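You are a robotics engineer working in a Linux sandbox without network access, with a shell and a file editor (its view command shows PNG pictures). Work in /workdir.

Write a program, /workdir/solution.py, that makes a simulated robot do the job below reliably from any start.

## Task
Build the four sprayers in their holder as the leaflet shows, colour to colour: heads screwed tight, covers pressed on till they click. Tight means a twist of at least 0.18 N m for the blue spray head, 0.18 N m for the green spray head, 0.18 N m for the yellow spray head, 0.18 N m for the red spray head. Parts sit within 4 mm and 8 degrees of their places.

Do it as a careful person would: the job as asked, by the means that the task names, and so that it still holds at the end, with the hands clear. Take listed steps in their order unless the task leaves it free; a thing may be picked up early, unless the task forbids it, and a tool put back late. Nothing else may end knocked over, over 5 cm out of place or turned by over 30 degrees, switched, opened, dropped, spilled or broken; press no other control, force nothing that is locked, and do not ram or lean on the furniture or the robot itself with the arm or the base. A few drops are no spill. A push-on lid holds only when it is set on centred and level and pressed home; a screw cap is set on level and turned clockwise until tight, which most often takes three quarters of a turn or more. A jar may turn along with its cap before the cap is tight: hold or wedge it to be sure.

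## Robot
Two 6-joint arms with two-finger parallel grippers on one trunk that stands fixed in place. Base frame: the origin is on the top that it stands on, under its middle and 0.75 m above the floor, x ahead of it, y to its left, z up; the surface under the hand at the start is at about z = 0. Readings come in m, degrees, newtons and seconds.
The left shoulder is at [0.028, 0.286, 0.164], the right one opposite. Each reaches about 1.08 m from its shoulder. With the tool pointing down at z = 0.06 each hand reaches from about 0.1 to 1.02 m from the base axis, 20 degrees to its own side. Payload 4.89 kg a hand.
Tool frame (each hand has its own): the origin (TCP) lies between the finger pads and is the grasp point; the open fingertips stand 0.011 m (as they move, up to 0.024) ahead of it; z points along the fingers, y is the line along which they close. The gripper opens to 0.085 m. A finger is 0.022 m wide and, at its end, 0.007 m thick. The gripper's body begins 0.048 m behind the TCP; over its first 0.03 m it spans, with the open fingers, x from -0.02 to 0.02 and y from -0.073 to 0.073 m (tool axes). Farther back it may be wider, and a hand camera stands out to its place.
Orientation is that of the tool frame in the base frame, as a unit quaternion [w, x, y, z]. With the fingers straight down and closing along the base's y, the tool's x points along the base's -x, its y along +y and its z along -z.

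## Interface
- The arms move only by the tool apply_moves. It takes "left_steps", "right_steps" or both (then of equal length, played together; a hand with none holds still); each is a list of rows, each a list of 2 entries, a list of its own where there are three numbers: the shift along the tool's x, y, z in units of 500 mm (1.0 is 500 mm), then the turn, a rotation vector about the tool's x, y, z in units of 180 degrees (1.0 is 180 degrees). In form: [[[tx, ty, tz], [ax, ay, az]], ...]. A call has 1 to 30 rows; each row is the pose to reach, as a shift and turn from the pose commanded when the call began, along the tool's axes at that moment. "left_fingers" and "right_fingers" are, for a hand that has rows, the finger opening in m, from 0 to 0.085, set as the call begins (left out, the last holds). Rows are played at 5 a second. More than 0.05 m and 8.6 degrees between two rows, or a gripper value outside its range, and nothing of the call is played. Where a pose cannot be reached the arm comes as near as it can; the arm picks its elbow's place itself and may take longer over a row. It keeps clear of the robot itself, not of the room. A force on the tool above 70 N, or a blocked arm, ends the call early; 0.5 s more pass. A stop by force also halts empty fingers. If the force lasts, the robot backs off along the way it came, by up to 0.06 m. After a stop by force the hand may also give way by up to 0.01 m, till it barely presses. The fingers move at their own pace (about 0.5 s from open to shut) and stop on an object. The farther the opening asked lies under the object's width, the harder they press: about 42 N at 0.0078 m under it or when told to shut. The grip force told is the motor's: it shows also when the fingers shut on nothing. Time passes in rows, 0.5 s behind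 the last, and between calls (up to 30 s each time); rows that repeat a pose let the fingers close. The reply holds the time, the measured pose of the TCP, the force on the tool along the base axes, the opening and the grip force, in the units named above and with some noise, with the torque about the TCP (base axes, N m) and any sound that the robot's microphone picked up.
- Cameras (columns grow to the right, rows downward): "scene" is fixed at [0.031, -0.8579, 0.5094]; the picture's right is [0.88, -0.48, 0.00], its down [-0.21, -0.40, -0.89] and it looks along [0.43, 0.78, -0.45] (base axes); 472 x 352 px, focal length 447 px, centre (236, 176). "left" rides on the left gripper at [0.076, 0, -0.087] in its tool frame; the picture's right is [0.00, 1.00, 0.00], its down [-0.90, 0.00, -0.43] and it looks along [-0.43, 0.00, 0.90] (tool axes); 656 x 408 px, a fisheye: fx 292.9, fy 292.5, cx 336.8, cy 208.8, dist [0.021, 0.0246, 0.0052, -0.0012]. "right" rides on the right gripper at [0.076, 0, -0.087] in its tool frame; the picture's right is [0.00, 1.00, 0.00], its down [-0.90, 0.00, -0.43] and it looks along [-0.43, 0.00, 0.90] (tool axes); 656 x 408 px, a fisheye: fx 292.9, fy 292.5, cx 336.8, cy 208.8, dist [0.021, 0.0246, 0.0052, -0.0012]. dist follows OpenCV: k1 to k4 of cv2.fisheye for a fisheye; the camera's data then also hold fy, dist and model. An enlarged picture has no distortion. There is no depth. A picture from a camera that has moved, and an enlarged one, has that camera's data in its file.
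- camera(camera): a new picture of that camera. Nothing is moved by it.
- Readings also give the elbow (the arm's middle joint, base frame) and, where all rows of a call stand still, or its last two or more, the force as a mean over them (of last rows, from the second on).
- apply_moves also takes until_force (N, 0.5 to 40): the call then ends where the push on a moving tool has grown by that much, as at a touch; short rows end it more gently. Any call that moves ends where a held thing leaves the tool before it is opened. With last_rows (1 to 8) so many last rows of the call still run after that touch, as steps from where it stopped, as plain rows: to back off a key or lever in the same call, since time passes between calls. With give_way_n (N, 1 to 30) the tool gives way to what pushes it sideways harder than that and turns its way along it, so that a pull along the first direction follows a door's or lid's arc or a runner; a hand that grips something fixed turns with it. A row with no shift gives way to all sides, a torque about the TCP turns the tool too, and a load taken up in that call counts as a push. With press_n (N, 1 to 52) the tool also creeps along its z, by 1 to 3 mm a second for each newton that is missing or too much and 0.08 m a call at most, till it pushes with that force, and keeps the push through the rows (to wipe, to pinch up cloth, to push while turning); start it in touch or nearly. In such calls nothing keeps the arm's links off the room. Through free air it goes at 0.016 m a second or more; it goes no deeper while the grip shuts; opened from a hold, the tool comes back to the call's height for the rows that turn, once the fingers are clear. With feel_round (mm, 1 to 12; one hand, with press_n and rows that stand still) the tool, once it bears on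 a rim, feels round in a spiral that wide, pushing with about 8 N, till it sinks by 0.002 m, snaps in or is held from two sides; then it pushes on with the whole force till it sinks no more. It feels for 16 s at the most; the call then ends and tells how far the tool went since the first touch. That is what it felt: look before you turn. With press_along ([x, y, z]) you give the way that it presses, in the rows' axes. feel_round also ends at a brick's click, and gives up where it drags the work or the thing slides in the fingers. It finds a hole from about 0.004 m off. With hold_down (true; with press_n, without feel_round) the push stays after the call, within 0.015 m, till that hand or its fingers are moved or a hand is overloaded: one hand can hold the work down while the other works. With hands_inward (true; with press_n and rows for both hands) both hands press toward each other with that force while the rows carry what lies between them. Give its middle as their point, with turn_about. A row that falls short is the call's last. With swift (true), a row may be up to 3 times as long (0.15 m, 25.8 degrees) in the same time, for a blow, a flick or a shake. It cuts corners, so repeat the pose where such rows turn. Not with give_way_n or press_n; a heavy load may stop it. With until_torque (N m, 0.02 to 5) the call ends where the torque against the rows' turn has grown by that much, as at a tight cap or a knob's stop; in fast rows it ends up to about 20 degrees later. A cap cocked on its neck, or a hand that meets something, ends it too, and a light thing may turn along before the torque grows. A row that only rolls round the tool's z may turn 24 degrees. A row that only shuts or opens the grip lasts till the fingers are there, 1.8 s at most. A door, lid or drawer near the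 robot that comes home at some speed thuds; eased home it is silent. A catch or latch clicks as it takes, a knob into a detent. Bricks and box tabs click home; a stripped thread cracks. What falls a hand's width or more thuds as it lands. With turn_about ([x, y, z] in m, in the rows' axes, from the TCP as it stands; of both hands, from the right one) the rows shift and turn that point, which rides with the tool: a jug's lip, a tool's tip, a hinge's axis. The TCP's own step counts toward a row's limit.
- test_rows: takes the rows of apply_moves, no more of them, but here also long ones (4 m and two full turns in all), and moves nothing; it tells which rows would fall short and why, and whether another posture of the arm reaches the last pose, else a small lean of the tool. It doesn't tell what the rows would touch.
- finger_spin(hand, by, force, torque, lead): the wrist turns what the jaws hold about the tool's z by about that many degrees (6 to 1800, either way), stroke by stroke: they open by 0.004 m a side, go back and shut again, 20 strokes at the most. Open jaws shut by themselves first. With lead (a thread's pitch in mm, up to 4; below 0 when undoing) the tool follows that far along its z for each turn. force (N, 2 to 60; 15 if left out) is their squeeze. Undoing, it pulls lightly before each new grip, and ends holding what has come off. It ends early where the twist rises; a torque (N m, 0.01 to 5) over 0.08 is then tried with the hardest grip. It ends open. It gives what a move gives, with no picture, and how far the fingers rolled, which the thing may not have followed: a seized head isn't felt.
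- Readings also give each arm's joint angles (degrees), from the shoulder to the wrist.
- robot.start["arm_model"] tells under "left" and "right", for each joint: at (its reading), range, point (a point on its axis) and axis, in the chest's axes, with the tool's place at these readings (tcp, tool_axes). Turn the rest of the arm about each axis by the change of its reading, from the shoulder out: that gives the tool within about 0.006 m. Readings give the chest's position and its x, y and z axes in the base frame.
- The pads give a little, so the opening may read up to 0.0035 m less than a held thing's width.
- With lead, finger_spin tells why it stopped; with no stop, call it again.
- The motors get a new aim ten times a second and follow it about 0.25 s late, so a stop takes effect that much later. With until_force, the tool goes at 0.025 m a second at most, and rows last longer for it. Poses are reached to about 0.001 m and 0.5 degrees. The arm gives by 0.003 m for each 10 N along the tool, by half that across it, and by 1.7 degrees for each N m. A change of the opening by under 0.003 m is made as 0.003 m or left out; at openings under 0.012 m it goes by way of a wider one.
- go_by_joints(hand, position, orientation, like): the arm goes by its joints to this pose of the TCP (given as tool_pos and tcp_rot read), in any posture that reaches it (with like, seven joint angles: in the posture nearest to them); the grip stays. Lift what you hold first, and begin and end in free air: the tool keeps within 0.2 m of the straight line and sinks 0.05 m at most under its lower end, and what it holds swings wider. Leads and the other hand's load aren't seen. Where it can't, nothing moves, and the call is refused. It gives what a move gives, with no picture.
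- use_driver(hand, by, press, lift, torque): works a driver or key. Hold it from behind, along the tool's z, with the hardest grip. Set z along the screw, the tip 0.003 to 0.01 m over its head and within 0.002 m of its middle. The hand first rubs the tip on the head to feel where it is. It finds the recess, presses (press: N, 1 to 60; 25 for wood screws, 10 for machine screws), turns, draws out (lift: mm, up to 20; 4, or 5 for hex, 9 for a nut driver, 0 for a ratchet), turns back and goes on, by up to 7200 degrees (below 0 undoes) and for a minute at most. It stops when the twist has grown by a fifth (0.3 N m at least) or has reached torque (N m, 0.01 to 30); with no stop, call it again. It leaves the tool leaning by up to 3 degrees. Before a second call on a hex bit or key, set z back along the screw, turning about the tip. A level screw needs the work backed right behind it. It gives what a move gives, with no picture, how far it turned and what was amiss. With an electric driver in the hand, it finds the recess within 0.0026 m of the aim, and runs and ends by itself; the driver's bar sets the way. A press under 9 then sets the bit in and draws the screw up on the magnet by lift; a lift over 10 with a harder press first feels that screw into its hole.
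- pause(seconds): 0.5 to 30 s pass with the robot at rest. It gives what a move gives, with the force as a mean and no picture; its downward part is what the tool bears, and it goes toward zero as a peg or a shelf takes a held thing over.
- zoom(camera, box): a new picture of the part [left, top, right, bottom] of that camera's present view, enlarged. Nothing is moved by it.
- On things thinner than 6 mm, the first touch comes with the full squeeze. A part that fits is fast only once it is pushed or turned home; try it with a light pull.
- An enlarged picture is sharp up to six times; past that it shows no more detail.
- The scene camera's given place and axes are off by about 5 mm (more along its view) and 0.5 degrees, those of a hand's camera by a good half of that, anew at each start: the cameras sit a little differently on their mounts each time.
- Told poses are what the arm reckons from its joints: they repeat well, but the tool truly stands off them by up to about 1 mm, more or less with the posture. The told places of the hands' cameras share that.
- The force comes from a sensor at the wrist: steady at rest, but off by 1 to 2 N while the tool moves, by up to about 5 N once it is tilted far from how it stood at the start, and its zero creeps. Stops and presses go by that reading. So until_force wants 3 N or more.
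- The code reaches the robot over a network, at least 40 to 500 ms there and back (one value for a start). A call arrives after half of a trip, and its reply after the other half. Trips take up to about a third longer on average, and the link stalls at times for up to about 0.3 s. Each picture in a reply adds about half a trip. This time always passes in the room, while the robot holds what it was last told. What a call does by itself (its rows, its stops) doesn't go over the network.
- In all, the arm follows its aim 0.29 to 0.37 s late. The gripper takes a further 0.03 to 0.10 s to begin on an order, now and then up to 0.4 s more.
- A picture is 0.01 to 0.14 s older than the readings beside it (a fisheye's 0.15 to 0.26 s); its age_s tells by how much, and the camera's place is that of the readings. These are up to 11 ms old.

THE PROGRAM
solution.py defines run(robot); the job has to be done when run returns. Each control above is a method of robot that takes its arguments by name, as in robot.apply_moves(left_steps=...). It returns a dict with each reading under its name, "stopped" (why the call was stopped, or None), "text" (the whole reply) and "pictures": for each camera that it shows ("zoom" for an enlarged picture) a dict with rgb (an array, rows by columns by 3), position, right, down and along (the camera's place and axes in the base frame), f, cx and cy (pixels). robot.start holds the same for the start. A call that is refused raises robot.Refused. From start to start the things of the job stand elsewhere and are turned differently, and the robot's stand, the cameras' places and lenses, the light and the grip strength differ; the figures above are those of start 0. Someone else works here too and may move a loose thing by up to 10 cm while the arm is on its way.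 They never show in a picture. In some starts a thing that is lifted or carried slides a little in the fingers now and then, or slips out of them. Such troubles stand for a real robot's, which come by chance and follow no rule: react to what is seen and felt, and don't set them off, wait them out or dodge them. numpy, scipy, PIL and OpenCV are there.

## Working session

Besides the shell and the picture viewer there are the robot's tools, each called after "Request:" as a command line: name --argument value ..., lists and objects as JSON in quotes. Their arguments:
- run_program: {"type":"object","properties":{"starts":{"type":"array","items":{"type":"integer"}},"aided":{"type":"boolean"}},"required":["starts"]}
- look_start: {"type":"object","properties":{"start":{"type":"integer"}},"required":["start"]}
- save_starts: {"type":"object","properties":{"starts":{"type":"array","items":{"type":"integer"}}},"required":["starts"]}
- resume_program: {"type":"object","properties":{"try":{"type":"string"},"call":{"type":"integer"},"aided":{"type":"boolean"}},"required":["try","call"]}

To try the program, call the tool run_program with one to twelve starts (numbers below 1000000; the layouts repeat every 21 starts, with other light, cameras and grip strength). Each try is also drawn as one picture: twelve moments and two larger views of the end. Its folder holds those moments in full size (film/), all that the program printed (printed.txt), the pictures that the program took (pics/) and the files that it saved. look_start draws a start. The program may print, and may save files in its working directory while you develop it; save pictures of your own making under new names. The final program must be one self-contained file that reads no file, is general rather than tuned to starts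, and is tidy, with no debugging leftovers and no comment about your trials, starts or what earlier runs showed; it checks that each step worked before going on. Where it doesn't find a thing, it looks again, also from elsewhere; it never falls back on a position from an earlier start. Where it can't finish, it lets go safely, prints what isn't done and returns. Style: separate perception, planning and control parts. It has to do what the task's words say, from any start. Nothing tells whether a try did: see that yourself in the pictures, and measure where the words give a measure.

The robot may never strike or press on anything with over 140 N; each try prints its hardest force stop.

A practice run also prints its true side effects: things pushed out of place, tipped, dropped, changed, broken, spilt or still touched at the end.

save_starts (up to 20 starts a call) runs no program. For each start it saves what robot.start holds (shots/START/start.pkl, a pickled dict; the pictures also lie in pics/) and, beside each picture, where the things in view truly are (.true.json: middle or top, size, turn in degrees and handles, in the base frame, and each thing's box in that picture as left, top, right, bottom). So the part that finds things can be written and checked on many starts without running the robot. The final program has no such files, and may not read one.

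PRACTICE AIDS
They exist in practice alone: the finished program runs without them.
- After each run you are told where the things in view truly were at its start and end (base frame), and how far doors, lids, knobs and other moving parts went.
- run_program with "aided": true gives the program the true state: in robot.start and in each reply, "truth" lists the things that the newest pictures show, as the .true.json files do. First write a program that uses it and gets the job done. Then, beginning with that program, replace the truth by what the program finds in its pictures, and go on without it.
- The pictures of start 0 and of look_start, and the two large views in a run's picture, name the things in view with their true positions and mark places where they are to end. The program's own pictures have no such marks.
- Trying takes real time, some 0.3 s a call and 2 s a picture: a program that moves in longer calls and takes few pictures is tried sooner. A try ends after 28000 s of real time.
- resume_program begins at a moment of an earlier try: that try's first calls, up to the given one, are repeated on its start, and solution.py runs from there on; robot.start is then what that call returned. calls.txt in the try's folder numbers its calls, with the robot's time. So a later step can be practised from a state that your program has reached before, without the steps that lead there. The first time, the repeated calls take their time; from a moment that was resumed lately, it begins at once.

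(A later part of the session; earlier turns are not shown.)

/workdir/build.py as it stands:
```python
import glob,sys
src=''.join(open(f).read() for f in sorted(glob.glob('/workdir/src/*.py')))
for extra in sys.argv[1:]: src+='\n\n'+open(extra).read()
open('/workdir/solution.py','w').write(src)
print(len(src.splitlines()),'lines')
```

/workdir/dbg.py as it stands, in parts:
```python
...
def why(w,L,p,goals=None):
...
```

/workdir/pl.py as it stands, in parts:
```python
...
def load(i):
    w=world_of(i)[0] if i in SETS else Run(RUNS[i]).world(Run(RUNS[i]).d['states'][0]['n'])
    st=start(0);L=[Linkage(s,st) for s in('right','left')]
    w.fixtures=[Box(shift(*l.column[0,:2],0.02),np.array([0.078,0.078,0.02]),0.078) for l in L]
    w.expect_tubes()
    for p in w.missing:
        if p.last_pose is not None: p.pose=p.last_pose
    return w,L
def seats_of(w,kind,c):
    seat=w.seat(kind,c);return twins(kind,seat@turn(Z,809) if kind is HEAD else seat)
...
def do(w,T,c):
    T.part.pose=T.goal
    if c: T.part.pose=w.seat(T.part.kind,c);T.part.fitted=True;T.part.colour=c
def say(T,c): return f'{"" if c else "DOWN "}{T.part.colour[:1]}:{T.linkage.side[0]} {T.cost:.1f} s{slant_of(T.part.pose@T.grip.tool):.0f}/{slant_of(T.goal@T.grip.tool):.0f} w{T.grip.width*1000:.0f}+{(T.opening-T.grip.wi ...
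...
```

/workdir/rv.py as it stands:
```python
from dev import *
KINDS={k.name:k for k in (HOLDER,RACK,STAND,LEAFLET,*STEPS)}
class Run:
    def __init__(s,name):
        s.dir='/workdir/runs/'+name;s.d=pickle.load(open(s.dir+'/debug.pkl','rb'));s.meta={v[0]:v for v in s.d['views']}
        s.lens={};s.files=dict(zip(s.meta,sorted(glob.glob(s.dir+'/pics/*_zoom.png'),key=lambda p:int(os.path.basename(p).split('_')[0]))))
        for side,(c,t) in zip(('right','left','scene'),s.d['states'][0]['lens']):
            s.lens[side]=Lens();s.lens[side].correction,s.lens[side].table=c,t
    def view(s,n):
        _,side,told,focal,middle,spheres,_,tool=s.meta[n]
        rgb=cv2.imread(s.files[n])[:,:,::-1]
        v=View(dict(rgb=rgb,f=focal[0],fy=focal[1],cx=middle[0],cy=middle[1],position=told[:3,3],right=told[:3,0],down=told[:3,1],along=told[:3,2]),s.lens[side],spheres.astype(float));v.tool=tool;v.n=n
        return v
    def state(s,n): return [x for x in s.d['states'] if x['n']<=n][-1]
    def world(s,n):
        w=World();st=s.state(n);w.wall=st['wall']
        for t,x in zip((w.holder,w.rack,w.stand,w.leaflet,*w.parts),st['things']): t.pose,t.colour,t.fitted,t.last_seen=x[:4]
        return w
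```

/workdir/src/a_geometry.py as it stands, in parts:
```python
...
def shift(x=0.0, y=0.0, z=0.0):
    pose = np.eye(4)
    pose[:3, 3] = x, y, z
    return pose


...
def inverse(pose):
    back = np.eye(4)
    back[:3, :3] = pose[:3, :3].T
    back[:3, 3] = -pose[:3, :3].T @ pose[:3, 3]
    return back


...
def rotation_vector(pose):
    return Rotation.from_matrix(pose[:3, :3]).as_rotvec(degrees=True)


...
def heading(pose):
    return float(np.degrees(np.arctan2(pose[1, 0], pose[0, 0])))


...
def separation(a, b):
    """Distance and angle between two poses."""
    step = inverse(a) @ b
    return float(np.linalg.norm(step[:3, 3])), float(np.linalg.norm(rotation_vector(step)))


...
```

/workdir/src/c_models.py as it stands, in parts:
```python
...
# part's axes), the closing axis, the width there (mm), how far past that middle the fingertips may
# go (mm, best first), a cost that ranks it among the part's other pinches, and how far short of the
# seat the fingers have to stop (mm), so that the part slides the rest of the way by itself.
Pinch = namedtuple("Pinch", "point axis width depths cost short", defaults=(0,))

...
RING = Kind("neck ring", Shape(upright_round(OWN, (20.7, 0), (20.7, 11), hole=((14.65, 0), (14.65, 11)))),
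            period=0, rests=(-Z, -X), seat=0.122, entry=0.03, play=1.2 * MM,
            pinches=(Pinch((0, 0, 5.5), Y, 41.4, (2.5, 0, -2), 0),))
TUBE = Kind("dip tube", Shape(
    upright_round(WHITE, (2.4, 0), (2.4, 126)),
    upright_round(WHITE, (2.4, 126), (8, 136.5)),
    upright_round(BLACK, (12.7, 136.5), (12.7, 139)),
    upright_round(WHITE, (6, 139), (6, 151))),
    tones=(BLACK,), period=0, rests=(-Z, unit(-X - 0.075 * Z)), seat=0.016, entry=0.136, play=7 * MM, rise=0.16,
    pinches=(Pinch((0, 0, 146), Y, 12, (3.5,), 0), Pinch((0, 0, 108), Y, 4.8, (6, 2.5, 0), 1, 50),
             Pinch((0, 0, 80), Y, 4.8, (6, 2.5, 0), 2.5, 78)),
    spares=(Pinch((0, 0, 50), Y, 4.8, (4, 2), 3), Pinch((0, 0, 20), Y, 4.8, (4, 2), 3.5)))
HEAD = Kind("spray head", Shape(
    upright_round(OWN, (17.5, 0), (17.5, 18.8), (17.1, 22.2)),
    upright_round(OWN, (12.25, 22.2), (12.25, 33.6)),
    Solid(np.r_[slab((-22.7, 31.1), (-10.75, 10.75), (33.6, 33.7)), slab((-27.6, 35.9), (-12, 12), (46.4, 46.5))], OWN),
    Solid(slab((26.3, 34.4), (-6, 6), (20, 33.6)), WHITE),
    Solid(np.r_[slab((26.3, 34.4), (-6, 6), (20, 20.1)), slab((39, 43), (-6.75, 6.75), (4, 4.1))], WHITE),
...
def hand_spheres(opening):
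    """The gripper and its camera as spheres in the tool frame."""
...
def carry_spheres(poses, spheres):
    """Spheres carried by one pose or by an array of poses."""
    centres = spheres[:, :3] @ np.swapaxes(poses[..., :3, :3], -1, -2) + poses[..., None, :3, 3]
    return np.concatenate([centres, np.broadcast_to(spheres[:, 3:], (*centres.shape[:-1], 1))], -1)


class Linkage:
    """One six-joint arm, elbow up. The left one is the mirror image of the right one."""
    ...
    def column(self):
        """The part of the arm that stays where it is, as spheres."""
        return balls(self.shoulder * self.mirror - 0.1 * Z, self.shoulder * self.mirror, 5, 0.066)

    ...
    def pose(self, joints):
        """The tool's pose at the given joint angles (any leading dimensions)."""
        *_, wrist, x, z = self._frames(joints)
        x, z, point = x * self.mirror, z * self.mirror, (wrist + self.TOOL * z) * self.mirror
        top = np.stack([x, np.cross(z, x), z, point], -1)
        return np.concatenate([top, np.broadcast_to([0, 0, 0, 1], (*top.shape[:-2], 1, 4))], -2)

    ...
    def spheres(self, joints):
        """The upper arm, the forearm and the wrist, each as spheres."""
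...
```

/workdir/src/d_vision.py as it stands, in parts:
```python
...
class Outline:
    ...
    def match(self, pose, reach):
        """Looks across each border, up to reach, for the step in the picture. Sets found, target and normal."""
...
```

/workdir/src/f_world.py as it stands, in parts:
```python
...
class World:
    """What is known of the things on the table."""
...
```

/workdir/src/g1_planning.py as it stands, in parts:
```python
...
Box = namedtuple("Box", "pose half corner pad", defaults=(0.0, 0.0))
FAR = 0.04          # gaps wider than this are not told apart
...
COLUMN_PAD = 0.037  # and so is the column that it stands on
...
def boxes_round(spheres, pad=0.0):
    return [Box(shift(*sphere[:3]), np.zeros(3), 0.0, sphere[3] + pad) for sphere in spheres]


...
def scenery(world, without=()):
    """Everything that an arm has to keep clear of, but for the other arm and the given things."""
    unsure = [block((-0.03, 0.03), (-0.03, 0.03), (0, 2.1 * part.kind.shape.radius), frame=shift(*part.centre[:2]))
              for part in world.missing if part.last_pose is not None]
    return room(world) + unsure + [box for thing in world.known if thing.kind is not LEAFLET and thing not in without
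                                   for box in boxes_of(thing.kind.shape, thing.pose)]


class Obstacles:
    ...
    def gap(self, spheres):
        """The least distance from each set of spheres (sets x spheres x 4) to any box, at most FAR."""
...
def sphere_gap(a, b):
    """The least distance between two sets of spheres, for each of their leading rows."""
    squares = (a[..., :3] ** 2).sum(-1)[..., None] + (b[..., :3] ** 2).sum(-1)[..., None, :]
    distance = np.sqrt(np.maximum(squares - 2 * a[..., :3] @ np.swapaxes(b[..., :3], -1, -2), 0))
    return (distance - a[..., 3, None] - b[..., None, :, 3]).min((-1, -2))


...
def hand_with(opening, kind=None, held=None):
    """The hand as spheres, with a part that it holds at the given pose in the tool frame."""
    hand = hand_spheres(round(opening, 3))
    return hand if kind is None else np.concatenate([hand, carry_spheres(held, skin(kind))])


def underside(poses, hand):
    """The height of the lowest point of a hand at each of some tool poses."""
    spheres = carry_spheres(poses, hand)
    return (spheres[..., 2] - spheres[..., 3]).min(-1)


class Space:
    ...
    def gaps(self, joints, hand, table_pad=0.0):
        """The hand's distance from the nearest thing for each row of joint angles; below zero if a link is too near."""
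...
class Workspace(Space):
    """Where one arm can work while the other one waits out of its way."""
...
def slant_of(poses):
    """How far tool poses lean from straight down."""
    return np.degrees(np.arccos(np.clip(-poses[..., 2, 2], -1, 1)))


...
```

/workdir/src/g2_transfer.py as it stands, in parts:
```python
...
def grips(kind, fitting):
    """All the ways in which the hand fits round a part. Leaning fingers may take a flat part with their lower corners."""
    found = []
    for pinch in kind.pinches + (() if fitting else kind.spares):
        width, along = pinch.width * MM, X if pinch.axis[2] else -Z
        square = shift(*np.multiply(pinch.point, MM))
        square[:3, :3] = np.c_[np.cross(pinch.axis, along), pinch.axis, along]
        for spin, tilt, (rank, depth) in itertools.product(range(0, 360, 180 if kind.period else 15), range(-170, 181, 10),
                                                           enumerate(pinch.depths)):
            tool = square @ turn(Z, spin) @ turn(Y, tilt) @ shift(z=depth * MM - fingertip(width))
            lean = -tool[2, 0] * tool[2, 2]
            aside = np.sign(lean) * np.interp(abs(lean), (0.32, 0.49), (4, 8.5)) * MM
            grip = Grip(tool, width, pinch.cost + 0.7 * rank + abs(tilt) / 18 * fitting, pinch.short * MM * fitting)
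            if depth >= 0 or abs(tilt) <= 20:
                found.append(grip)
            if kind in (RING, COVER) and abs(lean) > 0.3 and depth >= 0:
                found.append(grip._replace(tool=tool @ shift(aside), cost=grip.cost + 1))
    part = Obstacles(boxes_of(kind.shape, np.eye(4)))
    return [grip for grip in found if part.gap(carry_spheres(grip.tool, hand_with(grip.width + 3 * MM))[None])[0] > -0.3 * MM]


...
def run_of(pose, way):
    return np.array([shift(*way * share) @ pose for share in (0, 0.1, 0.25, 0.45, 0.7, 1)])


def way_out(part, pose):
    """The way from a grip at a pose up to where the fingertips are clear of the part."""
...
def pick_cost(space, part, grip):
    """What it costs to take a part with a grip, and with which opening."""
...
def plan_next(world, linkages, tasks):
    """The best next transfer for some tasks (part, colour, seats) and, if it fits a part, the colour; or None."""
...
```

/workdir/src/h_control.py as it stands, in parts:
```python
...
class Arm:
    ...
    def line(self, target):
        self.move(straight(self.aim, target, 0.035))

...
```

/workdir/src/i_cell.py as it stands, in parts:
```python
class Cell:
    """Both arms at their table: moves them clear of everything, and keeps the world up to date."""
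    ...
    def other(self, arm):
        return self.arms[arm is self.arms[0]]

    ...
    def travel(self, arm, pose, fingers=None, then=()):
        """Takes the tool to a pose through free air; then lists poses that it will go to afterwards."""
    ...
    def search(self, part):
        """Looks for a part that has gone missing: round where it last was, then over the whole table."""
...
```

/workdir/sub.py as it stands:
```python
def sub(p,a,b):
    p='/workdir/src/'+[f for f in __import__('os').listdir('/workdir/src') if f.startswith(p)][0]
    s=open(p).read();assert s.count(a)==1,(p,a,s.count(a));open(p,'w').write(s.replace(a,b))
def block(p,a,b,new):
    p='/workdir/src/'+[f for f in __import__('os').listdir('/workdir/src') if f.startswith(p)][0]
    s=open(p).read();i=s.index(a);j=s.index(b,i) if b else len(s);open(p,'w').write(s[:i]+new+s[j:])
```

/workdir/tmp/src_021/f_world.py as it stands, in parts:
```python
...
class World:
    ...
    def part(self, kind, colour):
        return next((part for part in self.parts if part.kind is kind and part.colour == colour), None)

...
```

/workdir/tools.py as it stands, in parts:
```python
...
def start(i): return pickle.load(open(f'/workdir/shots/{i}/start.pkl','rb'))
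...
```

```bash
cd /workdir && cat > t.py <<'EOF'
import glob,re
for f in sorted(glob.glob('runs/0[34]*/log.txt')):
    L=open(f).read().split('== advance')
    for b in L:
        m=re.search(r'-- pick dip tube \[(.*?)\] (\w+) cost (\S+) slant (\d+) w 12',b)
        if m and int(m[4])>10:
            t=re.search(r'TROUBLE (.*)',b);w=re.search(r'fingers=0 .* w (\S+) (\d+)',b)
            print(f[5:16],m[1],m[2],'cost',m[3],'slant',m[4],'w',w and w[1],'|',t[1][:50] if t else 'ok')
EOF
python t.py
```

```text
033_start6/ 267 -381 83 left cost 5.4 slant 30 w 11.6 | ok
033_start6/ 180 140 8 left cost 6.2 slant 56 w 11.6 | the dip tube has slipped
039_start14 267 -380 83 right cost 5.8 slant 30 w 11.7 | ok
039_start14 340 -500 8 right cost 6.7 slant 57 w 12.1 | the dip tube has slipped
039_start14 230 -353 8 right cost 13.8 slant 45 w None | the way to the dip tube is no longer free
042_start28 76 -254 9 right cost 6.8 slant 60 w None | the right arm finds no free way
042_start28 76 -254 9 right cost 9.6 slant 47 w 0.0 | the fingers did not close on the dip tube as they 
042_start28 42 -210 8 left cost 8.6 slant 44 w 0.0 | the fingers did not close on the dip tube as they 
042_start28 33 -191 8 left cost 8.4 slant 38 w 0.0 | the fingers did not close on the dip tube as they 
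042_start28 5 -185 9 left cost 8.4 slant 47 w 11.5 | ok
042_start28 140 -140 8 right cost 7.4 slant 47 w None | the dip tube is no longer where it was
042_start28 132 -140 8 right cost 6.3 slant 56 w 11.5 | ok
042_start35 267 -381 83 right cost 4.2 slant 30 w 11.9 | the dip tube has slipped
042_start36 391 -2 6 left cost 7.5 slant 49 w None | the fingers met something on their way to the dip 
042_start36 390 -1 7 left cost 8.6 slant 36 w 0.0 | the fingers did not close on the dip tube as they 
042_start36 392 18 7 left cost 8.6 slant 36 w 0.0 | the fingers did not close on the dip tube as they 
042_start36 344 69 7 right cost 8.6 slant 38 w 11.6 | the dip tube was dropped
042_start36 333 122 8 right cost 8.5 slant 38 w 0.0 | the fingers did not close on the dip tube as they 
042_start36 323 169 8 right cost 7.2 slant 47 w 0.0 | the fingers did not close on the dip tube as they 
042_start36 321 187 8 left cost 6.6 slant 60 w None | the fingers met something on their way to the dip 
042_start36 321 187 8 left cost 7.6 slant 45 w 0.0 | the fingers did not close on the dip tube as they 
042_start36 307 217 8 left cost 6.5 slant 57 w 0.0 | the fingers did not close on the dip tube as they 
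042_start38 163 -241 8 right cost 7.5 slant 48 w 12.0 | ok
042_start39 420 -500 8 right cost 8.3 slant 36 w 11.6 | ok
042_start40 403 -181 83 left cost 4.2 slant 30 w 12.0 | the dip tube was dropped
042_start40 152 -206 8 left cost 8.7 slant 38 w None | the way to the dip tube is no longer free
042_start40 150 -208 3 left cost 9.0 slant 31 w 0.0 | the fingers did not close on the dip tube as they 
042_start40 169 -205 8 left cost 7.6 slant 47 w 11.3 | the dip tube has slipped
042_start40 416 96 8 left cost 6.5 slant 56 w 11.5 | the dip tube has slipped
042_start40 416 94 8 left cost 6.5 slant 55 w 0.0 | the fingers did not close on the dip tube as they 
042_start40 134 -169 -8 left cost 9.6 slant 33 w 0.0 | the fingers did not close on the dip tube as they 
042_start40 112 -145 9 left cost 9.0 slant 45 w 0.0 | the fingers did not close on the dip tube as they 
042_start40 100 -136 8 left cost 7.8 slant 52 w None | the fingers met something on their way to the dip 
042_start40 300 -340 8 right cost 6.2 slant 56 w None | the way to the dip tube is no longer free
042_start40 302 -339 10 right cost 6.3 slant 59 w 12.0 | ok
```

```bash
cd /workdir && cat > t.py <<'EOF'
from sub import *
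sub('c_','''# go (mm, best first), a cost that ranks it among the part's other pinches, and how far short of the
# seat the fingers have to stop (mm), so that the part slides the rest of the way by itself.
Pinch = namedtuple("Pinch", "point axis width depths cost short", defaults=(0,))''','''# go (mm, best first), a cost that ranks it among the part's other pinches, how far the fingers may
# lean, and how far short of the seat they stop (mm), so that the part slides the rest of the way.
Pinch = namedtuple("Pinch", "point axis width depths cost tilt short", defaults=(170, 0))''')
sub('c_','''Pinch((0, 0, 146), Y, 12, (3.5,), 0), Pinch((0, 0, 108), Y, 4.8, (6, 2.5, 0), 1, 50),
             Pinch((0, 0, 80), Y, 4.8, (6, 2.5, 0), 2.5, 78)),''','''Pinch((0, 0, 146), Y, 12, (3.5,), 0, tilt=20), Pinch((0, 0, 108), Y, 4.8, (6, 2.5, 0), 1, short=50),
             Pinch((0, 0, 80), Y, 4.8, (6, 2.5, 0), 2.5, short=78)),''')
sub('c_','''pinches=(Pinch((0, 0, 5.5), Y, 41.4, (2.5, 0, -2), 0),))''','''pinches=(Pinch((0, 0, 5.5), Y, 41.4, (2.5, 0), 0), Pinch((0, 0, 5.5), Y, 41.4, (-2,), 1.4, tilt=20)))''')
sub('g2','''        for spin, tilt, (rank, depth) in itertools.product(range(0, 360, 180 if kind.period else 15), range(-170, 181, 10),
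                                                           enumerate(pinch.depths)):''','''        spins, tilts = range(0, 360, 180 if kind.period else 15), range(-pinch.tilt, pinch.tilt + 1, 10)
        for spin, tilt, (rank, depth) in itertools.product(spins, tilts, enumerate(pinch.depths)):''')
sub('c_','defaults=(170, 0))','defaults=(180, 0))')
sub('g2','''            if depth >= 0 or abs(tilt) <= 20:
                found.append(grip)
''','''            found.append(grip)
''')
EOF
python t.py && export OMP_NUM_THREADS=1 && time python pl.py | cut -c1-150 | grep -E "==|tube|NONE"
```

```text
== 0
== 1
== 2
== 3
== 4
== 5
== 6
== 7
== 8
== 9
== 10
== 11
== 12
== 13
== 14
   tube :r 8.4 s38/50 w5+20 (1s)
== 15
== 19
real	2m16.877s
user	4m15.468s
sys	0m1.213s
```

```bash
cd /workdir && cat > rw.py <<'EOF'
from pl import *
from dbg import why
def at(name,n=10**6):
    R=Run(name);st=R.state(n);S=start(0);L=[Linkage(s,S) for s in('right','left')]
    w=World([Box(shift(*l.column[0,:2],0.02),np.array([0.078,0.078,0.02]),0.078) for l in L]+boxes_round([(*st['scene'],0.12)]));w.wall=st['wall']
    for t,x in zip((w.holder,w.rack,w.stand,w.leaflet,*w.parts),st['things']): t.pose,t.colour,t.fitted,t.last_pose=x
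    return R,w,L
def calls(name,pat):
    import re;out=[];n=0
    for l in open(f'/workdir/runs/{name}/log.txt'):
        m=re.match(r'\s+#(\d+)',l)
        if m: n=int(m[1])
        elif re.search(pat,l): out.append((n,l.strip()))
    return out
def solve(w,L,p,c):
    row=[];t=time.process_time()
    for n in range(6):
        plan=plan_next(w,L,[(p,c,seats_of(w,p.kind,c))])
        if not plan: row.append('NONE');break
        row.append(say(*plan)+' '+str(plan[0].part.kind.name[-4:]));do(w,*plan)
        if plan[1]: break
    return ' | '.join(row)+' (%.0fs)'%(time.process_time()-t)
EOF
cat > t.py <<'EOF'
from rw import *
for name in('042_start34','042_start38'):
    for n,l in calls(name,'GIVE UP'):
        R,w,L=at(name,n);kind=TUBE if 'tube' in l else HEAD;c=l.split("'")[1]
        p=[p for p in w.loose if p.kind is kind and(kind is TUBE or p.colour==c)][0]
        print(name,n,p,p.centre,'axis',p.pose[:3,2],'leaflet',w.leaflet.pose[:2,3],heading(w.leaflet.pose),'rack',w.rack.pose[:2,3],heading(w.rack.pose));why(w,L,p);print(solve(w,L,p,c))
EOF
OMP_NUM_THREADS=1 python t.py
```

```text
042_start34 314 dip tube [ 0.4901 -0.1393  0.0083] axis [ 0.9592 -0.2727  0.0749] leaflet [0.4671 0.0547] 0.5 rack [ 0.3198 -0.2299] 0.037909158744559295
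 pick right {'table': 750, 'coming': 318, 'ik': 39, 'ikrun': 1, 'ok5': 2} [(np.float64(16.2), 'table', 21), (np.float64(16.3), 'table', 33), (np.float64(17.5), 'table', 21)]
 pick left {'table': 687, 'coming': 309, 'ik': 106, 'ikrun': 6, 'ok5': 2} [(np.float64(16.2), 'table', 21), (np.float64(16.3), 'table', 33), (np.float64(17.5), 'table', 21)]
NONE (4s)
042_start38 301 dip tube [ 0.3219 -0.3771  0.0085] axis [-0.6506 -0.7551  0.0804] leaflet [ 0.5179 -0.048 ] 1.0 rack [ 0.37   -0.3811] -0.009524697162231423
 pick right {'ik': 479, 'coming': 189, 'table': 439, 'ok5': 2, 'ikrun': 1} [(np.float64(6.3), 'table', 5), (np.float64(6.4), 'table', 5), (np.float64(6.4), 'table', 5)]
 pick left {'ik': 298, 'coming': 248, 'table': 544, 'ikrun': 20} [(np.float64(6.4), 'table', 5), (np.float64(6.4), 'table', 21), (np.float64(6.5), 'table', 21)]
DOWN :r 10.5 s21/21 w5+20 tube | :r 8.0 s26/60 w5+20 tube (3s)
042_start38 582 green spray head [ 0.0651 -0.0467  0.0345] axis [0.6042 0.7547 0.2555] leaflet [ 0.5179 -0.048 ] 1.0 rack [ 0.37   -0.3811] -0.009524697162231423
 pick right {'ik': 52, 'coming': 101, 'table': 13} [(np.float64(-19.1), 'coming', 18), (np.float64(-19.1), 'coming', 25), (np.float64(-19.1), 'coming', 25)]
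 pick left {'coming': 140, 'table': 26} [(np.float64(-11.4), 'coming', 45), (np.float64(-8.3), 'coming', 55), (np.float64(-8.3), 'table', 55)]
NONE (3s)
```

```bash
cd /workdir && grep -nE -B8 -m1 "fell short" runs/042_start35/log.txt | cut -c1-200; grep -cE "fell short" runs/042_start35/log.txt; grep -E "^-- pick.*ring \[16" runs/042_start35/log.txt | cut -c1-140 | sort | uniq -c | sort -rn | head; cat exp/e2.py | head -60; ls runs/042_start35 | head -20; sed -n 1,3p runs/042_start35/calls.txt
```

```text
308-     fit yellow neck ring 144/146 moved [-1.7 -0.5 0.0] [0.0 0.0 0.7] ERR [-1.0 -1.3 -0.5] yaw 0.0 tilt 0.0/0
309-  #192 t490 r 2  [170.2 -374.2 49.3] yaw -153.9 F [-2.6 0.5 1.3] Tz 0.14 w 61.6 0 q 156   
310-     off by [1.5 1.3 2.2] 0.2 deg
311-  #193 zoom right
312-     fit yellow neck ring 131/138 moved [0.1 -0.2 0.0] [-0.0 0.0 1.6] ERR [-0.9 -1.5 -0.5] yaw 0.0 tilt 0.0/0
313-  #194 t492 r 1  [170.1 -374.2 49.4] yaw -153.9 F [-2.7 0.3 1.2] Tz 0.13 w 61.6 0 q 156   
314-     off by [1.4 1.3 2.3] 1.8 deg
315-  #195 t493 r 6 force=5 [170.1 -374.2 49.4] yaw -153.9 F [-2.7 0.4 1.4] Tz 0.13 w 61.6 0 q 156   
316:!! TROUBLE the right arm fell short
21
     17 -- pick yellow neck ring [163 -378 6] right cost 6.5 slant 40 w 41 open 61 release 61 to [220.0 -40.0 0.0]
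      2 -- pick yellow neck ring [163 -379 6] right cost 6.5 slant 40 w 41 open 61 release 61 to [220.0 -40.0 0.0]
      1 -- pick yellow neck ring [165 -378 5] right cost 6.5 slant 40 w 41 open 61 release 61 to [220.0 -40.0 0.0]
      1 -- pick yellow neck ring [163 -379 6] right cost 6.6 slant 40 w 41 open 61 release 61 to [220.0 -40.0 0.0]
import pickle,re
def run(robot):
    cell=Cell(robot);R,Lf=cell.arms;rng=np.random.default_rng(0);out=[]
    for a in cell.arms: a.line(shift(z=max(0.45-a.pose[2,3],0))@a.pose)
    for arm,oth in ((R,Lf),(Lf,R)):
        sg=arm.linkage.mirror[1]
        cell.travel(oth,oth.linkage.pose(np.array([15,-5,50,45,90,0.])))
        cell.travel(arm,pointing_down(0.27,0.08*sg,0.35))
        def row(p):
            s=inverse(arm.aim)@p;return [(s[:3,3]/0.5).tolist(),(rotation_vector(s)/180).tolist()]
        n=0;mast=Obstacles(MAST)
        while n<260:
            p=pointing_down(rng.uniform(0.05,0.26),sg*rng.uniform(-0.1,0.45),rng.uniform(0.0,0.08),rng.uniform(-165,165))@turn(Y,rng.uniform(-50,50))
            way=rng.choice([0,1,2]);d=[0.13*Z,0.05*Z+0.1*X,0.05*Z+0.07*X-0.07*sg*Y][way]
            a=shift(*d)@p;q=arm.linkage.solve(np.array([a,p]))
            if not np.isfinite(q).all(): continue
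            S=arm.linkage.all_spheres(q,0.046)
            g=np.minimum(np.minimum(mast.gap(S)+0.015,sphere_gap(S,oth.linkage.column)),sphere_gap(S,oth.spheres))
            if g[0]<0.05 or g[1]>0.03 or g[1]<-0.04: continue
            n+=1
            mid=shift(z=0.33-a[2,3])@a
            r=robot.test_rows(**{arm.side+'_steps':[row(mid),row(a),row(p)]})
            out.append((arm.side,a,p,oth.joints,arm.joints,r['text']))
    pickle.dump(out,open('probe.pkl','wb'))
calls.txt
debug.pkl
film
film.png
log.txt
pics
printed.txt
solution.py
1 1.9 s apply_moves
2 3.3 s apply_moves
3 5.9 s apply_moves
```

```bash
cd /workdir && cat > t.py <<'EOF'
from rw import *
R,w,L=at('042_start35',192);l=L[0]
def show(tool,op=0.062):
    q=l.solve(tool);up,fo,wr=l.spheres(q);h=carry_spheres(tool,hand_spheres(op))
    d=dict(wr_up=sphere_gap(wr,up),h_up=sphere_gap(h,up),h_fo=sphere_gap(h,fo),h_col=sphere_gap(h,l.column),wr_col=sphere_gap(wr,l.column),fo_col=sphere_gap(fo,l.column),feet=Obstacles(w.fixtures).gap(h[None])[0],wr_z=wr[:,2].min())
    print(tool[:3,3],'slant %.0f'%slant_of(tool),q.round(),{k:round(float(v)*1000) for k,v in d.items()})
for n in (191,193): show(R.meta[n][7])
p=[p for p in w.loose if p.kind is RING and p.colour=='yellow'][0];why(w,L,p)
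print([ (str(t),(t.centre*1000).round()) for t in w.known if np.linalg.norm(t.centre-p.centre)<0.25])
print(l.column,start(0)['arm_model']['right'])
EOF
OMP_NUM_THREADS=1 python t.py; grep -E "^-- pick yellow neck" -A8 runs/039_start14/log.txt | cut -c1-170 | head -30
```

```text
[ 0.2071 -0.357   0.0877] slant 40 [ -1. -14. 142.  91. 107. 159.] {'wr_up': 123, 'h_up': 71, 'h_fo': 79, 'h_col': 78, 'wr_col': 153, 'fo_col': 148, 'feet': 40, 'wr_z': 211}
[ 0.1702 -0.3742  0.0493] slant 40 [ -5. -16. 151. 100. 109. 156.] {'wr_up': 69, 'h_up': 46, 'h_fo': 76, 'h_col': 40, 'wr_col': 91, 'fo_col': 90, 'feet': 26, 'wr_z': 174}
 pick right {'ik': 1041, 'table': 106, 'coming': 73, 'leaving': 1, 'ok41': 3} [(np.float64(16.3), 'ok41', 40), (np.float64(17.7), 'ok41', 40), (np.float64(18.7), 'ok41', 40)]
 pick left {'table': 325, 'coming': 588, 'ik': 293, 'ikrun': 16, 'leaving': 2} [(np.float64(3.0), 'table', 30), (np.float64(3.1), 'table', 40), (np.float64(4.2), 'table', 40)]
[('tube rack', array([ 371., -380.,   29.])), ('red bottle', array([ 345., -233.,   79.])), ('yellow neck ring', array([ 165., -378.,    5.])), ('dip tube', array([ 297., -519.,    8.])), ('dip tube', array([ 336., -380.,   83.])), ('yellow pump cover', array([ 184., -200.,    7.]))]
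[[ 0.0599 -0.4199  0.0639  0.066 ]
 [ 0.0599 -0.4199  0.0889  0.066 ]
 [ 0.0599 -0.4199  0.1139  0.066 ]
 [ 0.0599 -0.4199  0.1389  0.066 ]
 [ 0.0599 -0.4199  0.1639  0.066 ]] {'at': [-3.95, 2.78, 0.0, 93.84, 96.62, 90.0, -3.93], 'range': [[-170.0, 170.0], [-95.0, 112.0], [0.0, 0.0], [2.0, 164.0], [-66.0, 273.0], [-170.0, 170.0], [-175.0, 175.0]], 'point': [[0.06, -0.42, 0.0], [0.0695, -0.2823, 0.0], [0.0695, -0.2823, 0.0], [0.0811, -0.4144, 0.4245], [0.4695, -0.4412, 0.3793], [0.4783, -0.3145, 0.3793], [0.578, -0.3214, 0.2793]], 'axis': [[0.0, 0.0, 1.0], [0.0688, 0.9976, 0.0], [0.0, 0.0, 0.0], [0.0688, 0.9976, 0.0], [-0.0688, -0.9976, 0.0], [-0.9976, 0.0688, 0.0], [0.0, 0.0, -1.0]], 'slides': [False, False, False, False, False, False, False], 'tcp': [0.578, -0.3214, 0.1373], 'tool_axes': [[-1.0, 0.0003, 0.0], [0.0003, 1.0, 0.0], [0.0, 0.0, -1.0]]}
-- pick yellow neck ring [165 -377 5] left cost 7.6 slant 20 w 41 open 61 release 61 to [345.2 -124.2 122.1]
  #110 t224 l 26 fingers=0.0614 [213.7 -338.4 176.6] yaw -142.0 F [0.8 0.3 0.4] Tz -0.01 w 61.6 0 q -79   
  #111 zoom left
     fit yellow neck ring 153/153 moved [0.0 -0.8 0.0] [0.0 0.0 0.4] ERR [0.5 -0.5 -0.5] yaw 0.0 tilt 0.0/0
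     fit dip tube 32/38 moved [0.2 -0.7 -0.0] [0.0 -0.0 -1.4] ERR [0.2 -0.6 0.5] yaw 0.0 tilt 0.0/1
  #112 t226 l 4  [172.9 -371.1 53.6] yaw -142.1 F [0.3 0.1 0.7] Tz -0.05 w 61.6 0 q -75   
     off by [2.3 1.6 5.1] 0.4 deg
  #113 zoom left
     fit yellow neck ring 153/153 moved [0.0 0.3 -0.0] [0.0 -0.0 0.3] ERR [0.6 -0.1 -0.5] yaw 0.0 tilt 0.0/0
--
-- pick yellow neck ring [164 -377 6] left cost 6.3 slant 30 w 41 open 61 release 61 to [345.2 -124.2 122.1]
  #184 t373 r 17  [185.1 -105.7 486.4] yaw 57.5 F [0.1 0.1 0.0] Tz -0.01 w 31.7 0 q -12   
  #185 t378 l 19 fingers=0.0614 [175.4 -372.9 47.8] yaw -164.3 F [0.9 0.0 0.4] Tz -0.05 w 61.6 0 q -103   
  #186 zoom left
     fit yellow neck ring 147/150 moved [-0.5 -0.8 0.0] [-0.0 0.0 0.7] ERR [-0.6 -0.5 -0.5] yaw 0.0 tilt 0.0/0
  #187 t379 l 1  [175.3 -374.3 47.9] yaw -163.9 F [0.1 -0.2 0.3] Tz -0.06 w 62.0 0 q -102   
  #188 t381 l 5 force=5 [175.2 -374.5 26.9] yaw -163.9 F [0.3 -0.2 0.4] Tz -0.05 w 61.6 0 q -102   
  #189 t383 l 1 fingers=0 [175.2 -374.5 26.6] yaw -163.9 F [0.3 -0.2 0.3] Tz -0.05 w 40.0 33 q -102   
  #190 t384 l 2  [174.7 -374.1 69.7] yaw -164.0 F [0.5 -0.1 0.0] Tz -0.08 w 40.0 33 q -102   
```

```bash
cd /workdir && cat > t.py <<'EOF'
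from rw import *
R,w,L=at('042_start35',192);l=L[1]
R2=Run('039_start14')
p=[p for p in w.loose if p.kind is RING and p.colour=='yellow'][0]
def show(tool,op=0.062):
    q=l.solve(tool);up,fo,wr=l.spheres(q);h=carry_spheres(tool,hand_spheres(op));C=L[0].column
    sc=Obstacles(scenery(w,(p,)))
    d=dict(h_col=sphere_gap(h,C),wr_col=sphere_gap(wr,C),fo_col=sphere_gap(fo,C),**{k:sc.gap(s[None])[0] for k,s in zip(('up','fo','wr','h'),(up,fo,wr,h))})
    k=np.argmin([sphere_gap(s[None],C) for s in h])
    print(tool[:3,3],'slant %.0f'%slant_of(tool),q.round(),{k:round(float(v)*1000) for k,v in d.items()},hand_spheres(op)[k])
for n in (113,186):
    t=R2.meta[n][7];show(t);show(shift(z=-0.021)@t)
EOF
OMP_NUM_THREADS=1 python t.py;  grep -E "^-- pick yellow neck" -A14 runs/039_start14/log.txt | cut -c1-170 | sed -n 9,14p; ls runs/04[01]*
```

```text
[ 0.1729 -0.3711  0.0536] slant 20 [ 66.  46.  73. 124.  71. -75.] {'h_col': 28, 'wr_col': 70, 'fo_col': 254, 'up': 40, 'fo': 40, 'wr': 40, 'h': 26} [-0.04   0.    -0.104  0.027]
[ 0.1729 -0.3711  0.0326] slant 20 [ 66.  47.  73. 126.  71. -75.] {'h_col': 28, 'wr_col': 67, 'fo_col': 248, 'up': 40, 'fo': 40, 'wr': 40, 'h': 26} [-0.04   0.    -0.104  0.027]
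[ 0.1754 -0.3729  0.0478] slant 30 [  63.   51.   65.  109.   60. -103.] {'h_col': 45, 'wr_col': 95, 'fo_col': 277, 'up': 40, 'fo': 40, 'wr': 39, 'h': 27} [-0.0073  0.0348  0.0149  0.0037]
[ 0.1754 -0.3729  0.0268] slant 30 [  63.   52.   65.  111.   60. -103.] {'h_col': 49, 'wr_col': 94, 'fo_col': 272, 'up': 40, 'fo': 40, 'wr': 31, 'h': 14} [-0.04   0.    -0.104  0.027]
     fit yellow neck ring 153/153 moved [0.0 0.3 -0.0] [0.0 -0.0 0.3] ERR [0.6 -0.1 -0.5] yaw 0.0 tilt 0.0/0
  #114 t227 l 1  [171.8 -371.1 52.6] yaw -142.0 F [0.6 -0.1 0.4] Tz -0.04 w 61.6 0 q -75   
     off by [1.2 1.2 4.1] 0.6 deg
  #115 t228 l 6 force=5 [171.7 -371.1 52.8] yaw -142.0 F [0.3 -0.1 0.4] Tz -0.03 w 61.6 0 q -75   
!! TROUBLE the fingers met something on their way to the yellow neck ring
  #116 t230 l 6  [172.4 -371.3 251.1] yaw -142.0 F [0.4 0.6 -0.4] Tz -0.02 w 61.6 0 q -75   
runs/040_start7:
calls.txt
film
film.png
printed.txt
solution.py

runs/041_start0:
calls.txt
film
film.png
pics
printed.txt
probe.pkl
solution.py
```

```bash
cd /workdir && cat > t.py <<'EOF'
from rw import *
R,w,L=at('042_start35',192);l=L[1]
R2=Run('039_start14')
p=[p for p in w.loose if p.kind is RING and p.colour=='yellow'][0]
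t=shift(z=-0.021)@R2.meta[186][7];sp=Workspace(w,L,l,(p,))
G=sorted(grips(RING,True),key=lambda g:separation(p.pose@g.tool,t)[1]+100*separation(p.pose@g.tool,t)[0])[:6]
print(p.pose[:3,2],p.pose[2,3])
for g in G:
    pose=p.pose@g.tool;run=run_of(pose,way_out(p,pose));q=l.solve(run)
    print(separation(pose,t),underside(pose,hand_with(g.width)),sp.gaps(q,hand_with(0.0614),-FAR),pick_cost(sp,p,g))
h=carry_spheres(pose,hand_with(0.0614))[None]
for b in scenery(w,(p,))+boxes_round(sp.other.column,COLUMN_PAD):
    g=[Obstacles([b]).gap(x)[0] for x in (h,*l.spheres(q[:1]))]
    if min(g)<0.02: print(b.pose[:3,3],b.half,b.pad,np.round(g,3))
EOF
OMP_NUM_THREADS=1 python t.py
```

```text
[-0. -0.  1.] -9.912487857934613e-07
(0.0033252790722392385, 5.0664672861044515) 0.0013250955274881036 [0.0056 0.0069 0.0089 0.0085 0.0068 0.005 ] Pick(cost=inf, opening=0.085)
(0.005057343557706072, 5.0664672861044515) -0.0008399811551865616 [0.0037 0.005  0.0071 0.0078 0.0058 0.0038] Pick(cost=inf, opening=0.085)
(0.007031758418231744, 5.0664672861044515) 0.0048207880658724354 [ 0.0038  0.0047  0.0036  0.0022  0.0007 -0.0009] Pick(cost=inf, opening=0.0484)
(0.007997804036407251, 5.0664672861044515) 0.0026557113831977668 [ 0.0017  0.0031  0.003   0.0014 -0.0003 -0.0021] Pick(cost=inf, opening=0.0484)
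(0.0018966845792012432, 9.949489298740962) 0.0013251737390476623 [0.0116 0.0115 0.0115 0.0117 0.0111 0.0094] Pick(cost=inf, opening=0.085)
(0.004352610724189928, 9.949489298740962) -0.000839904149572003 [0.0104 0.0103 0.0103 0.0104 0.0101 0.0082] Pick(cost=inf, opening=0.085)
[ 0.0599 -0.4199  0.0639] [0. 0. 0.] 0.10300000000000001 [0.016 0.04  0.04  0.04 ]
[ 0.0599 -0.4199  0.0889] [0. 0. 0.] 0.10300000000000001 [0.017 0.04  0.04  0.04 ]
[ 0.0599 -0.4199  0.1139] [0. 0. 0.] 0.10300000000000001 [0.012 0.04  0.04  0.04 ]
[ 0.0599 -0.4199  0.1389] [0. 0. 0.] 0.10300000000000001 [0.01 0.04 0.04 0.04]
[ 0.0599 -0.4199  0.1639] [0. 0. 0.] 0.10300000000000001 [0.014 0.04  0.04  0.04 ]
```

```bash
cd /workdir && cat > t.py <<'EOF'
import pickle,collections,re
o=pickle.load(open('runs/041_start0/probe.pkl','rb'))
C=collections.Counter(re.sub(r'[\d.]+','N',x[-1])[:260] for x in o)
for k,v in C.most_common(8): print(v,repr(k))
EOF
python t.py; cat > exp/e3.py <<'EOF'
import pickle,re
def run(robot):
    cell=Cell(robot);R,Lf=cell.arms;rng=np.random.default_rng(0);out=[]
    for a in cell.arms: a.line(shift(z=max(0.45-a.pose[2,3],0))@a.pose)
    for arm,oth in ((R,Lf),(Lf,R)):
        sg=arm.linkage.mirror[1];l=arm.linkage
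        cell.travel(oth,oth.linkage.pose(np.array([15,-5,50,45,90,0.])))
        for roll in (-120,0,120):
          cell.travel(arm,l.pose(np.array([0,-8,110,102,90,roll*1.])))
          def row(p):
            s=inverse(arm.aim)@p;return [(s[:3,3]/0.5).tolist(),(rotation_vector(s)/180).tolist()]
          n=0
          while n<90:
            q=np.array([rng.uniform(-40,60),rng.uniform(-35,25),rng.uniform(125,158),0,rng.uniform(50,130),roll+rng.uniform(-48,48)]);q[3]=q[1]+q[2]+rng.uniform(-58,30)
            p=l.pose(q)
            if slant_of(p)>60 or not 0.02<p[2,3]<0.16 or not np.isfinite(l.solve(p)[0]): continue
            up,fo,wr=l.spheres(q);h=carry_spheres(p,hand_spheres(0.085))
            g=min(sphere_gap(wr,up),sphere_gap(h,up),sphere_gap(h,fo),sphere_gap(np.r_[h,wr],l.column))
            if not 0.015<g<0.07: continue
            n+=1
            rows=l.pose(np.linspace(arm.joints,q,7)[1:])
            r=robot.test_rows(**{arm.side+'_steps':[row(x) for x in rows]})
            out.append((arm.side,q,arm.joints,r['text']))
    pickle.dump(out,open('probe.pkl','wb'))
EOF
python build.py exp/e3.py
```

```text
304 'every row is in reach'
17 'right hand would fall short: row N, N, N (row N: joint N at its end (N is at the shoulder); short by N m and N degrees; another posture of the arm reaches the last pose)'
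17 'right hand would fall short: row N (row N: the arm would meet the other arm; short by N m and N degrees; no clear posture reaches the last pose from here; it does with the tool turned by [N, N, N] degrees about the base axes)'
17 'left hand would fall short: row N (row N: the arm would meet the other arm; short by N m and N degrees; no clear posture reaches the last pose from here; it does with the tool turned by [-N, N, N] degrees about the base axes)'
15 'left hand would fall short: row N, N, N (row N: joint N at its end (N is at the shoulder); short by N m and N degrees; another posture of the arm reaches the last pose)'
14 'right hand would fall short: row N (row N: the arm would meet the other arm; short by N m and N degrees; no clear posture reaches the last pose from here; it does with the tool turned by [-N, N, N] degrees about the base axes)'
11 'left hand would fall short: row N (row N: the arm would meet the other arm; short by N m and N degrees; no clear posture reaches the last pose from here)'
9 'right hand would fall short: row N (row N: the arm would meet the other arm; short by N m and N degrees; no clear posture reaches the last pose from here; it does with the tool turned by [-N, N, -N] degrees about the base axes)'
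2376 lines
```

Request:
run_program --starts '[0]'

```text
start 0: the program crashed; ended at 7 s after 3 calls; force stops 0; side effects: none; picture: runs/043_start0/film.png
truly, at the start (base frame, m): blue label bottle middle [0.416, -0.16, 0.073], turned 168.0 degrees; blue neck ring middle [0.162, -0.133, 0.006], turned -53.0 degrees; dip tube middle [0.267, -0.38, 0.083], turned -90.0 degrees; green label bottle middle [0.431, 0.121, 0.073], turned 152.0 degrees; green neck ring middle [0.426, -0.293, 0.006], turned -85.0 degrees; dip tube middle [0.336, -0.38, 0.083], turned -90.0 degrees; yellow label bottle middle [0.281, -0.469, 0.073], turned 93.0 degrees; yellow neck ring middle [0.259, -0.099, 0.006], turned 171.0 degrees; dip tube middle [0.403, -0.38, 0.083], turned -90.0 degrees; red label bottle middle [0.419, -0.006, 0.073], turned 142.0 degrees; red neck ring middle [0.272, -0.209, 0.006], turned -50.0 degrees; dip tube middle [0.472, -0.381, 0.083], turned -90.0 degrees; blue spray head middle [0.358, 0.218, 0.037], turned 124.0 degrees; blue pump cover middle [0.637, 0.198, 0.008], turned 100.0 degrees; green pump cover middle [0.217, 0.287, 0.008], turned 97.0 degrees; yellow spray head middle [0.482, 0.314, 0.031], turned -84.0 degrees
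truly, at the end (base frame, m): blue label bottle middle [0.416, -0.16, 0.073], turned 168.0 degrees; blue neck ring middle [0.162, -0.133, 0.006], turned -53.0 degrees; dip tube middle [0.267, -0.38, 0.083], turned -90.0 degrees; green label bottle middle [0.431, 0.121, 0.073], turned 152.0 degrees; green neck ring middle [0.426, -0.293, 0.006], turned -85.0 degrees; dip tube middle [0.336, -0.38, 0.083], turned -90.0 degrees; yellow label bottle middle [0.281, -0.469, 0.073], turned 93.0 degrees; yellow neck ring middle [0.259, -0.099, 0.006], turned 171.0 degrees; dip tube middle [0.403, -0.38, 0.083], turned -90.0 degrees; red label bottle middle [0.419, -0.006, 0.073], turned 142.0 degrees; red neck ring middle [0.272, -0.209, 0.006], turned -50.0 degrees; dip tube middle [0.472, -0.381, 0.083], turned -90.0 degrees; blue spray head middle [0.358, 0.218, 0.037], turned 124.0 degrees; blue pump cover middle [0.637, 0.198, 0.008], turned 100.0 degrees; green spray head middle [0.135, 0.116, 0.029], turned -92.0 degrees; green pump cover middle [0.217, 0.287, 0.008], turned 97.0 degrees
Traceback (most recent call last):
  File "solution.py", line 2361, in run
    cell.travel(arm,l.pose(np.array([0,-8,110,102,90,roll*1.])))
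    ~~~~~~~~~~~^^^^^^^^^^^^^^^^^^^^^^^^^^^^^^^^^^^^^^^^^^^^^^^^^
  File "solution.py", line 1936, in travel
    raise Trouble(f"the {arm.side} arm finds no free way")
<run_path>.Trouble: the right arm finds no free way
```

```bash
cd /workdir && sed -i 's/np.array(\[0,-8,110,102,90,roll\*1.\])/np.array([0,-15,95,80,90,roll*1.])/' exp/e3.py && python build.py exp/e3.py && cat > t.py <<'EOF'
from rw import *
l=Linkage('right',start(0));print(l.pose(np.array([0,-15,95,80,90,0.]))[:3,3])
EOF
python t.py
```

```text
2376 lines
[ 0.4359 -0.2859  0.4005]
```

Request:
run_program --starts '[0]'

```text
start 0: the program ran to its end; ended at 289 s after 550 calls; force stops 0; side effects: none; picture: runs/044_start0/film.png
truly, at the start (base frame, m): blue label bottle middle [0.416, -0.16, 0.073], turned 168.0 degrees; blue neck ring middle [0.162, -0.133, 0.006], turned -53.0 degrees; dip tube middle [0.267, -0.38, 0.083], turned -90.0 degrees; green label bottle middle [0.431, 0.121, 0.073], turned 152.0 degrees; green neck ring middle [0.426, -0.293, 0.006], turned -85.0 degrees; dip tube middle [0.336, -0.38, 0.083], turned -90.0 degrees; yellow label bottle middle [0.281, -0.469, 0.073], turned 93.0 degrees; yellow neck ring middle [0.259, -0.099, 0.006], turned 171.0 degrees; dip tube middle [0.403, -0.38, 0.083], turned -90.0 degrees; red label bottle middle [0.419, -0.006, 0.073], turned 142.0 degrees; red neck ring middle [0.272, -0.209, 0.006], turned -50.0 degrees; dip tube middle [0.472, -0.381, 0.083], turned -90.0 degrees; blue spray head middle [0.358, 0.218, 0.037], turned 124.0 degrees; blue pump cover middle [0.637, 0.198, 0.008], turned 100.0 degrees; green pump cover middle [0.217, 0.287, 0.008], turned 97.0 degrees; yellow spray head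 middle [0.482, 0.314, 0.031], turned -84.0 degrees
truly, at the end (base frame, m): blue label bottle middle [0.416, -0.16, 0.073], turned 168.0 degrees; blue neck ring middle [0.162, -0.133, 0.006], turned -53.0 degrees; dip tube middle [0.267, -0.38, 0.083], turned -90.0 degrees; green label bottle middle [0.431, 0.121, 0.073], turned 152.0 degrees; green neck ring middle [0.426, -0.293, 0.006], turned -85.0 degrees; dip tube middle [0.336, -0.38, 0.083], turned -90.0 degrees; yellow label bottle middle [0.281, -0.469, 0.073], turned 93.0 degrees; yellow neck ring middle [0.259, -0.099, 0.006], turned 171.0 degrees; dip tube middle [0.403, -0.38, 0.083], turned -90.0 degrees; red label bottle middle [0.419, -0.006, 0.073], turned 142.0 degrees; red neck ring middle [0.272, -0.209, 0.006], turned -50.0 degrees; dip tube middle [0.472, -0.381, 0.083], turned -90.0 degrees; blue spray head middle [0.358, 0.218, 0.037], turned 124.0 degrees; blue pump cover middle [0.637, 0.198, 0.008], turned 100.0 degrees; green spray head middle [0.135, 0.116, 0.029], turned -92.0 degrees; green pump cover middle [0.217, 0.287, 0.008], turned 97.0 degrees
```

```bash
cd /workdir && cat > t.py <<'EOF'
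from rw import *
import collections,re
o=pickle.load(open('runs/044_start0/probe.pkl','rb'))
C=collections.Counter(re.sub(r'[\d.]+','N',x[-1].split(';')[0])[5:160] for x in o)
for k,v in C.most_common(8): print(v,repr(k))
S=start(0);rows=[]
for side,q,q0,t in o:
    l=Linkage(side,S);p=l.pose(q);up,fo,wr=l.spheres(q);h=carry_spheres(p,hand_spheres(0.085));big=h[h[:,3]>0.015];fin=h[h[:,3]<0.015]
    m=re.search(r'short by ([\d.]+) m',t)
    rows.append([float(m[1]) if m and 'joint' not in t.split(';')[0] else -1 if m else 0,sphere_gap(wr,up),sphere_gap(big,up),sphere_gap(fin,up),sphere_gap(h,fo),sphere_gap(big,l.column),sphere_gap(fin,l.column),sphere_gap(wr,l.column),q[2]/1000])
r=np.array(rows)*1000;r=r[r[:,0]>=0]
print('names wr_up big_up fin_up h_fo big_col fin_col wr_col bend');print('ok',(r[:,0]==0).sum(),'min',r[r[:,0]==0].min(0).round(),'p5',np.percentile(r[r[:,0]==0],5,axis=0).round())
bad=r[r[:,0]>0];bad=bad[np.argsort(-bad[:,1:8].min(1))];print(len(bad));print(bad[:28].round().astype(int))
EOF
OMP_NUM_THREADS=1 python t.py
```

```text
530 ' row is in reach'
8 "hand would fall short: row N (row N: the arm would meet the robot's body"
2 " hand would fall short: row N (row N: the arm would meet the robot's body"
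names wr_up big_up fin_up h_fo big_col fin_col wr_col bend
ok 530 min [  0.  36.  15.  16.  16.  32.  26.  60. 125.] p5 [  0.  41.  42.  30.  40.  83.  55.  65. 128.]
10
[[  4  77  45  46  98  80  35 100 150]
 [  6  40  68  48  50  71  30  61 156]
 [  7  82  48  61  74  79  29 105 149]
 [  9  53  43  24  87  66  47  73 154]
 [  3  73  50  22  96  89 101  95 151]
 [ 11 110  52  21  78  71  63 140 142]
 [ 13  59  39  20 118 117 100  79 153]
 [ 15  78  19  59  51  32  20  99 150]
 [  9 104  58  17  96 104  75 129 146]
 [ 19 115  61  15 102 115  82 149 143]]
```

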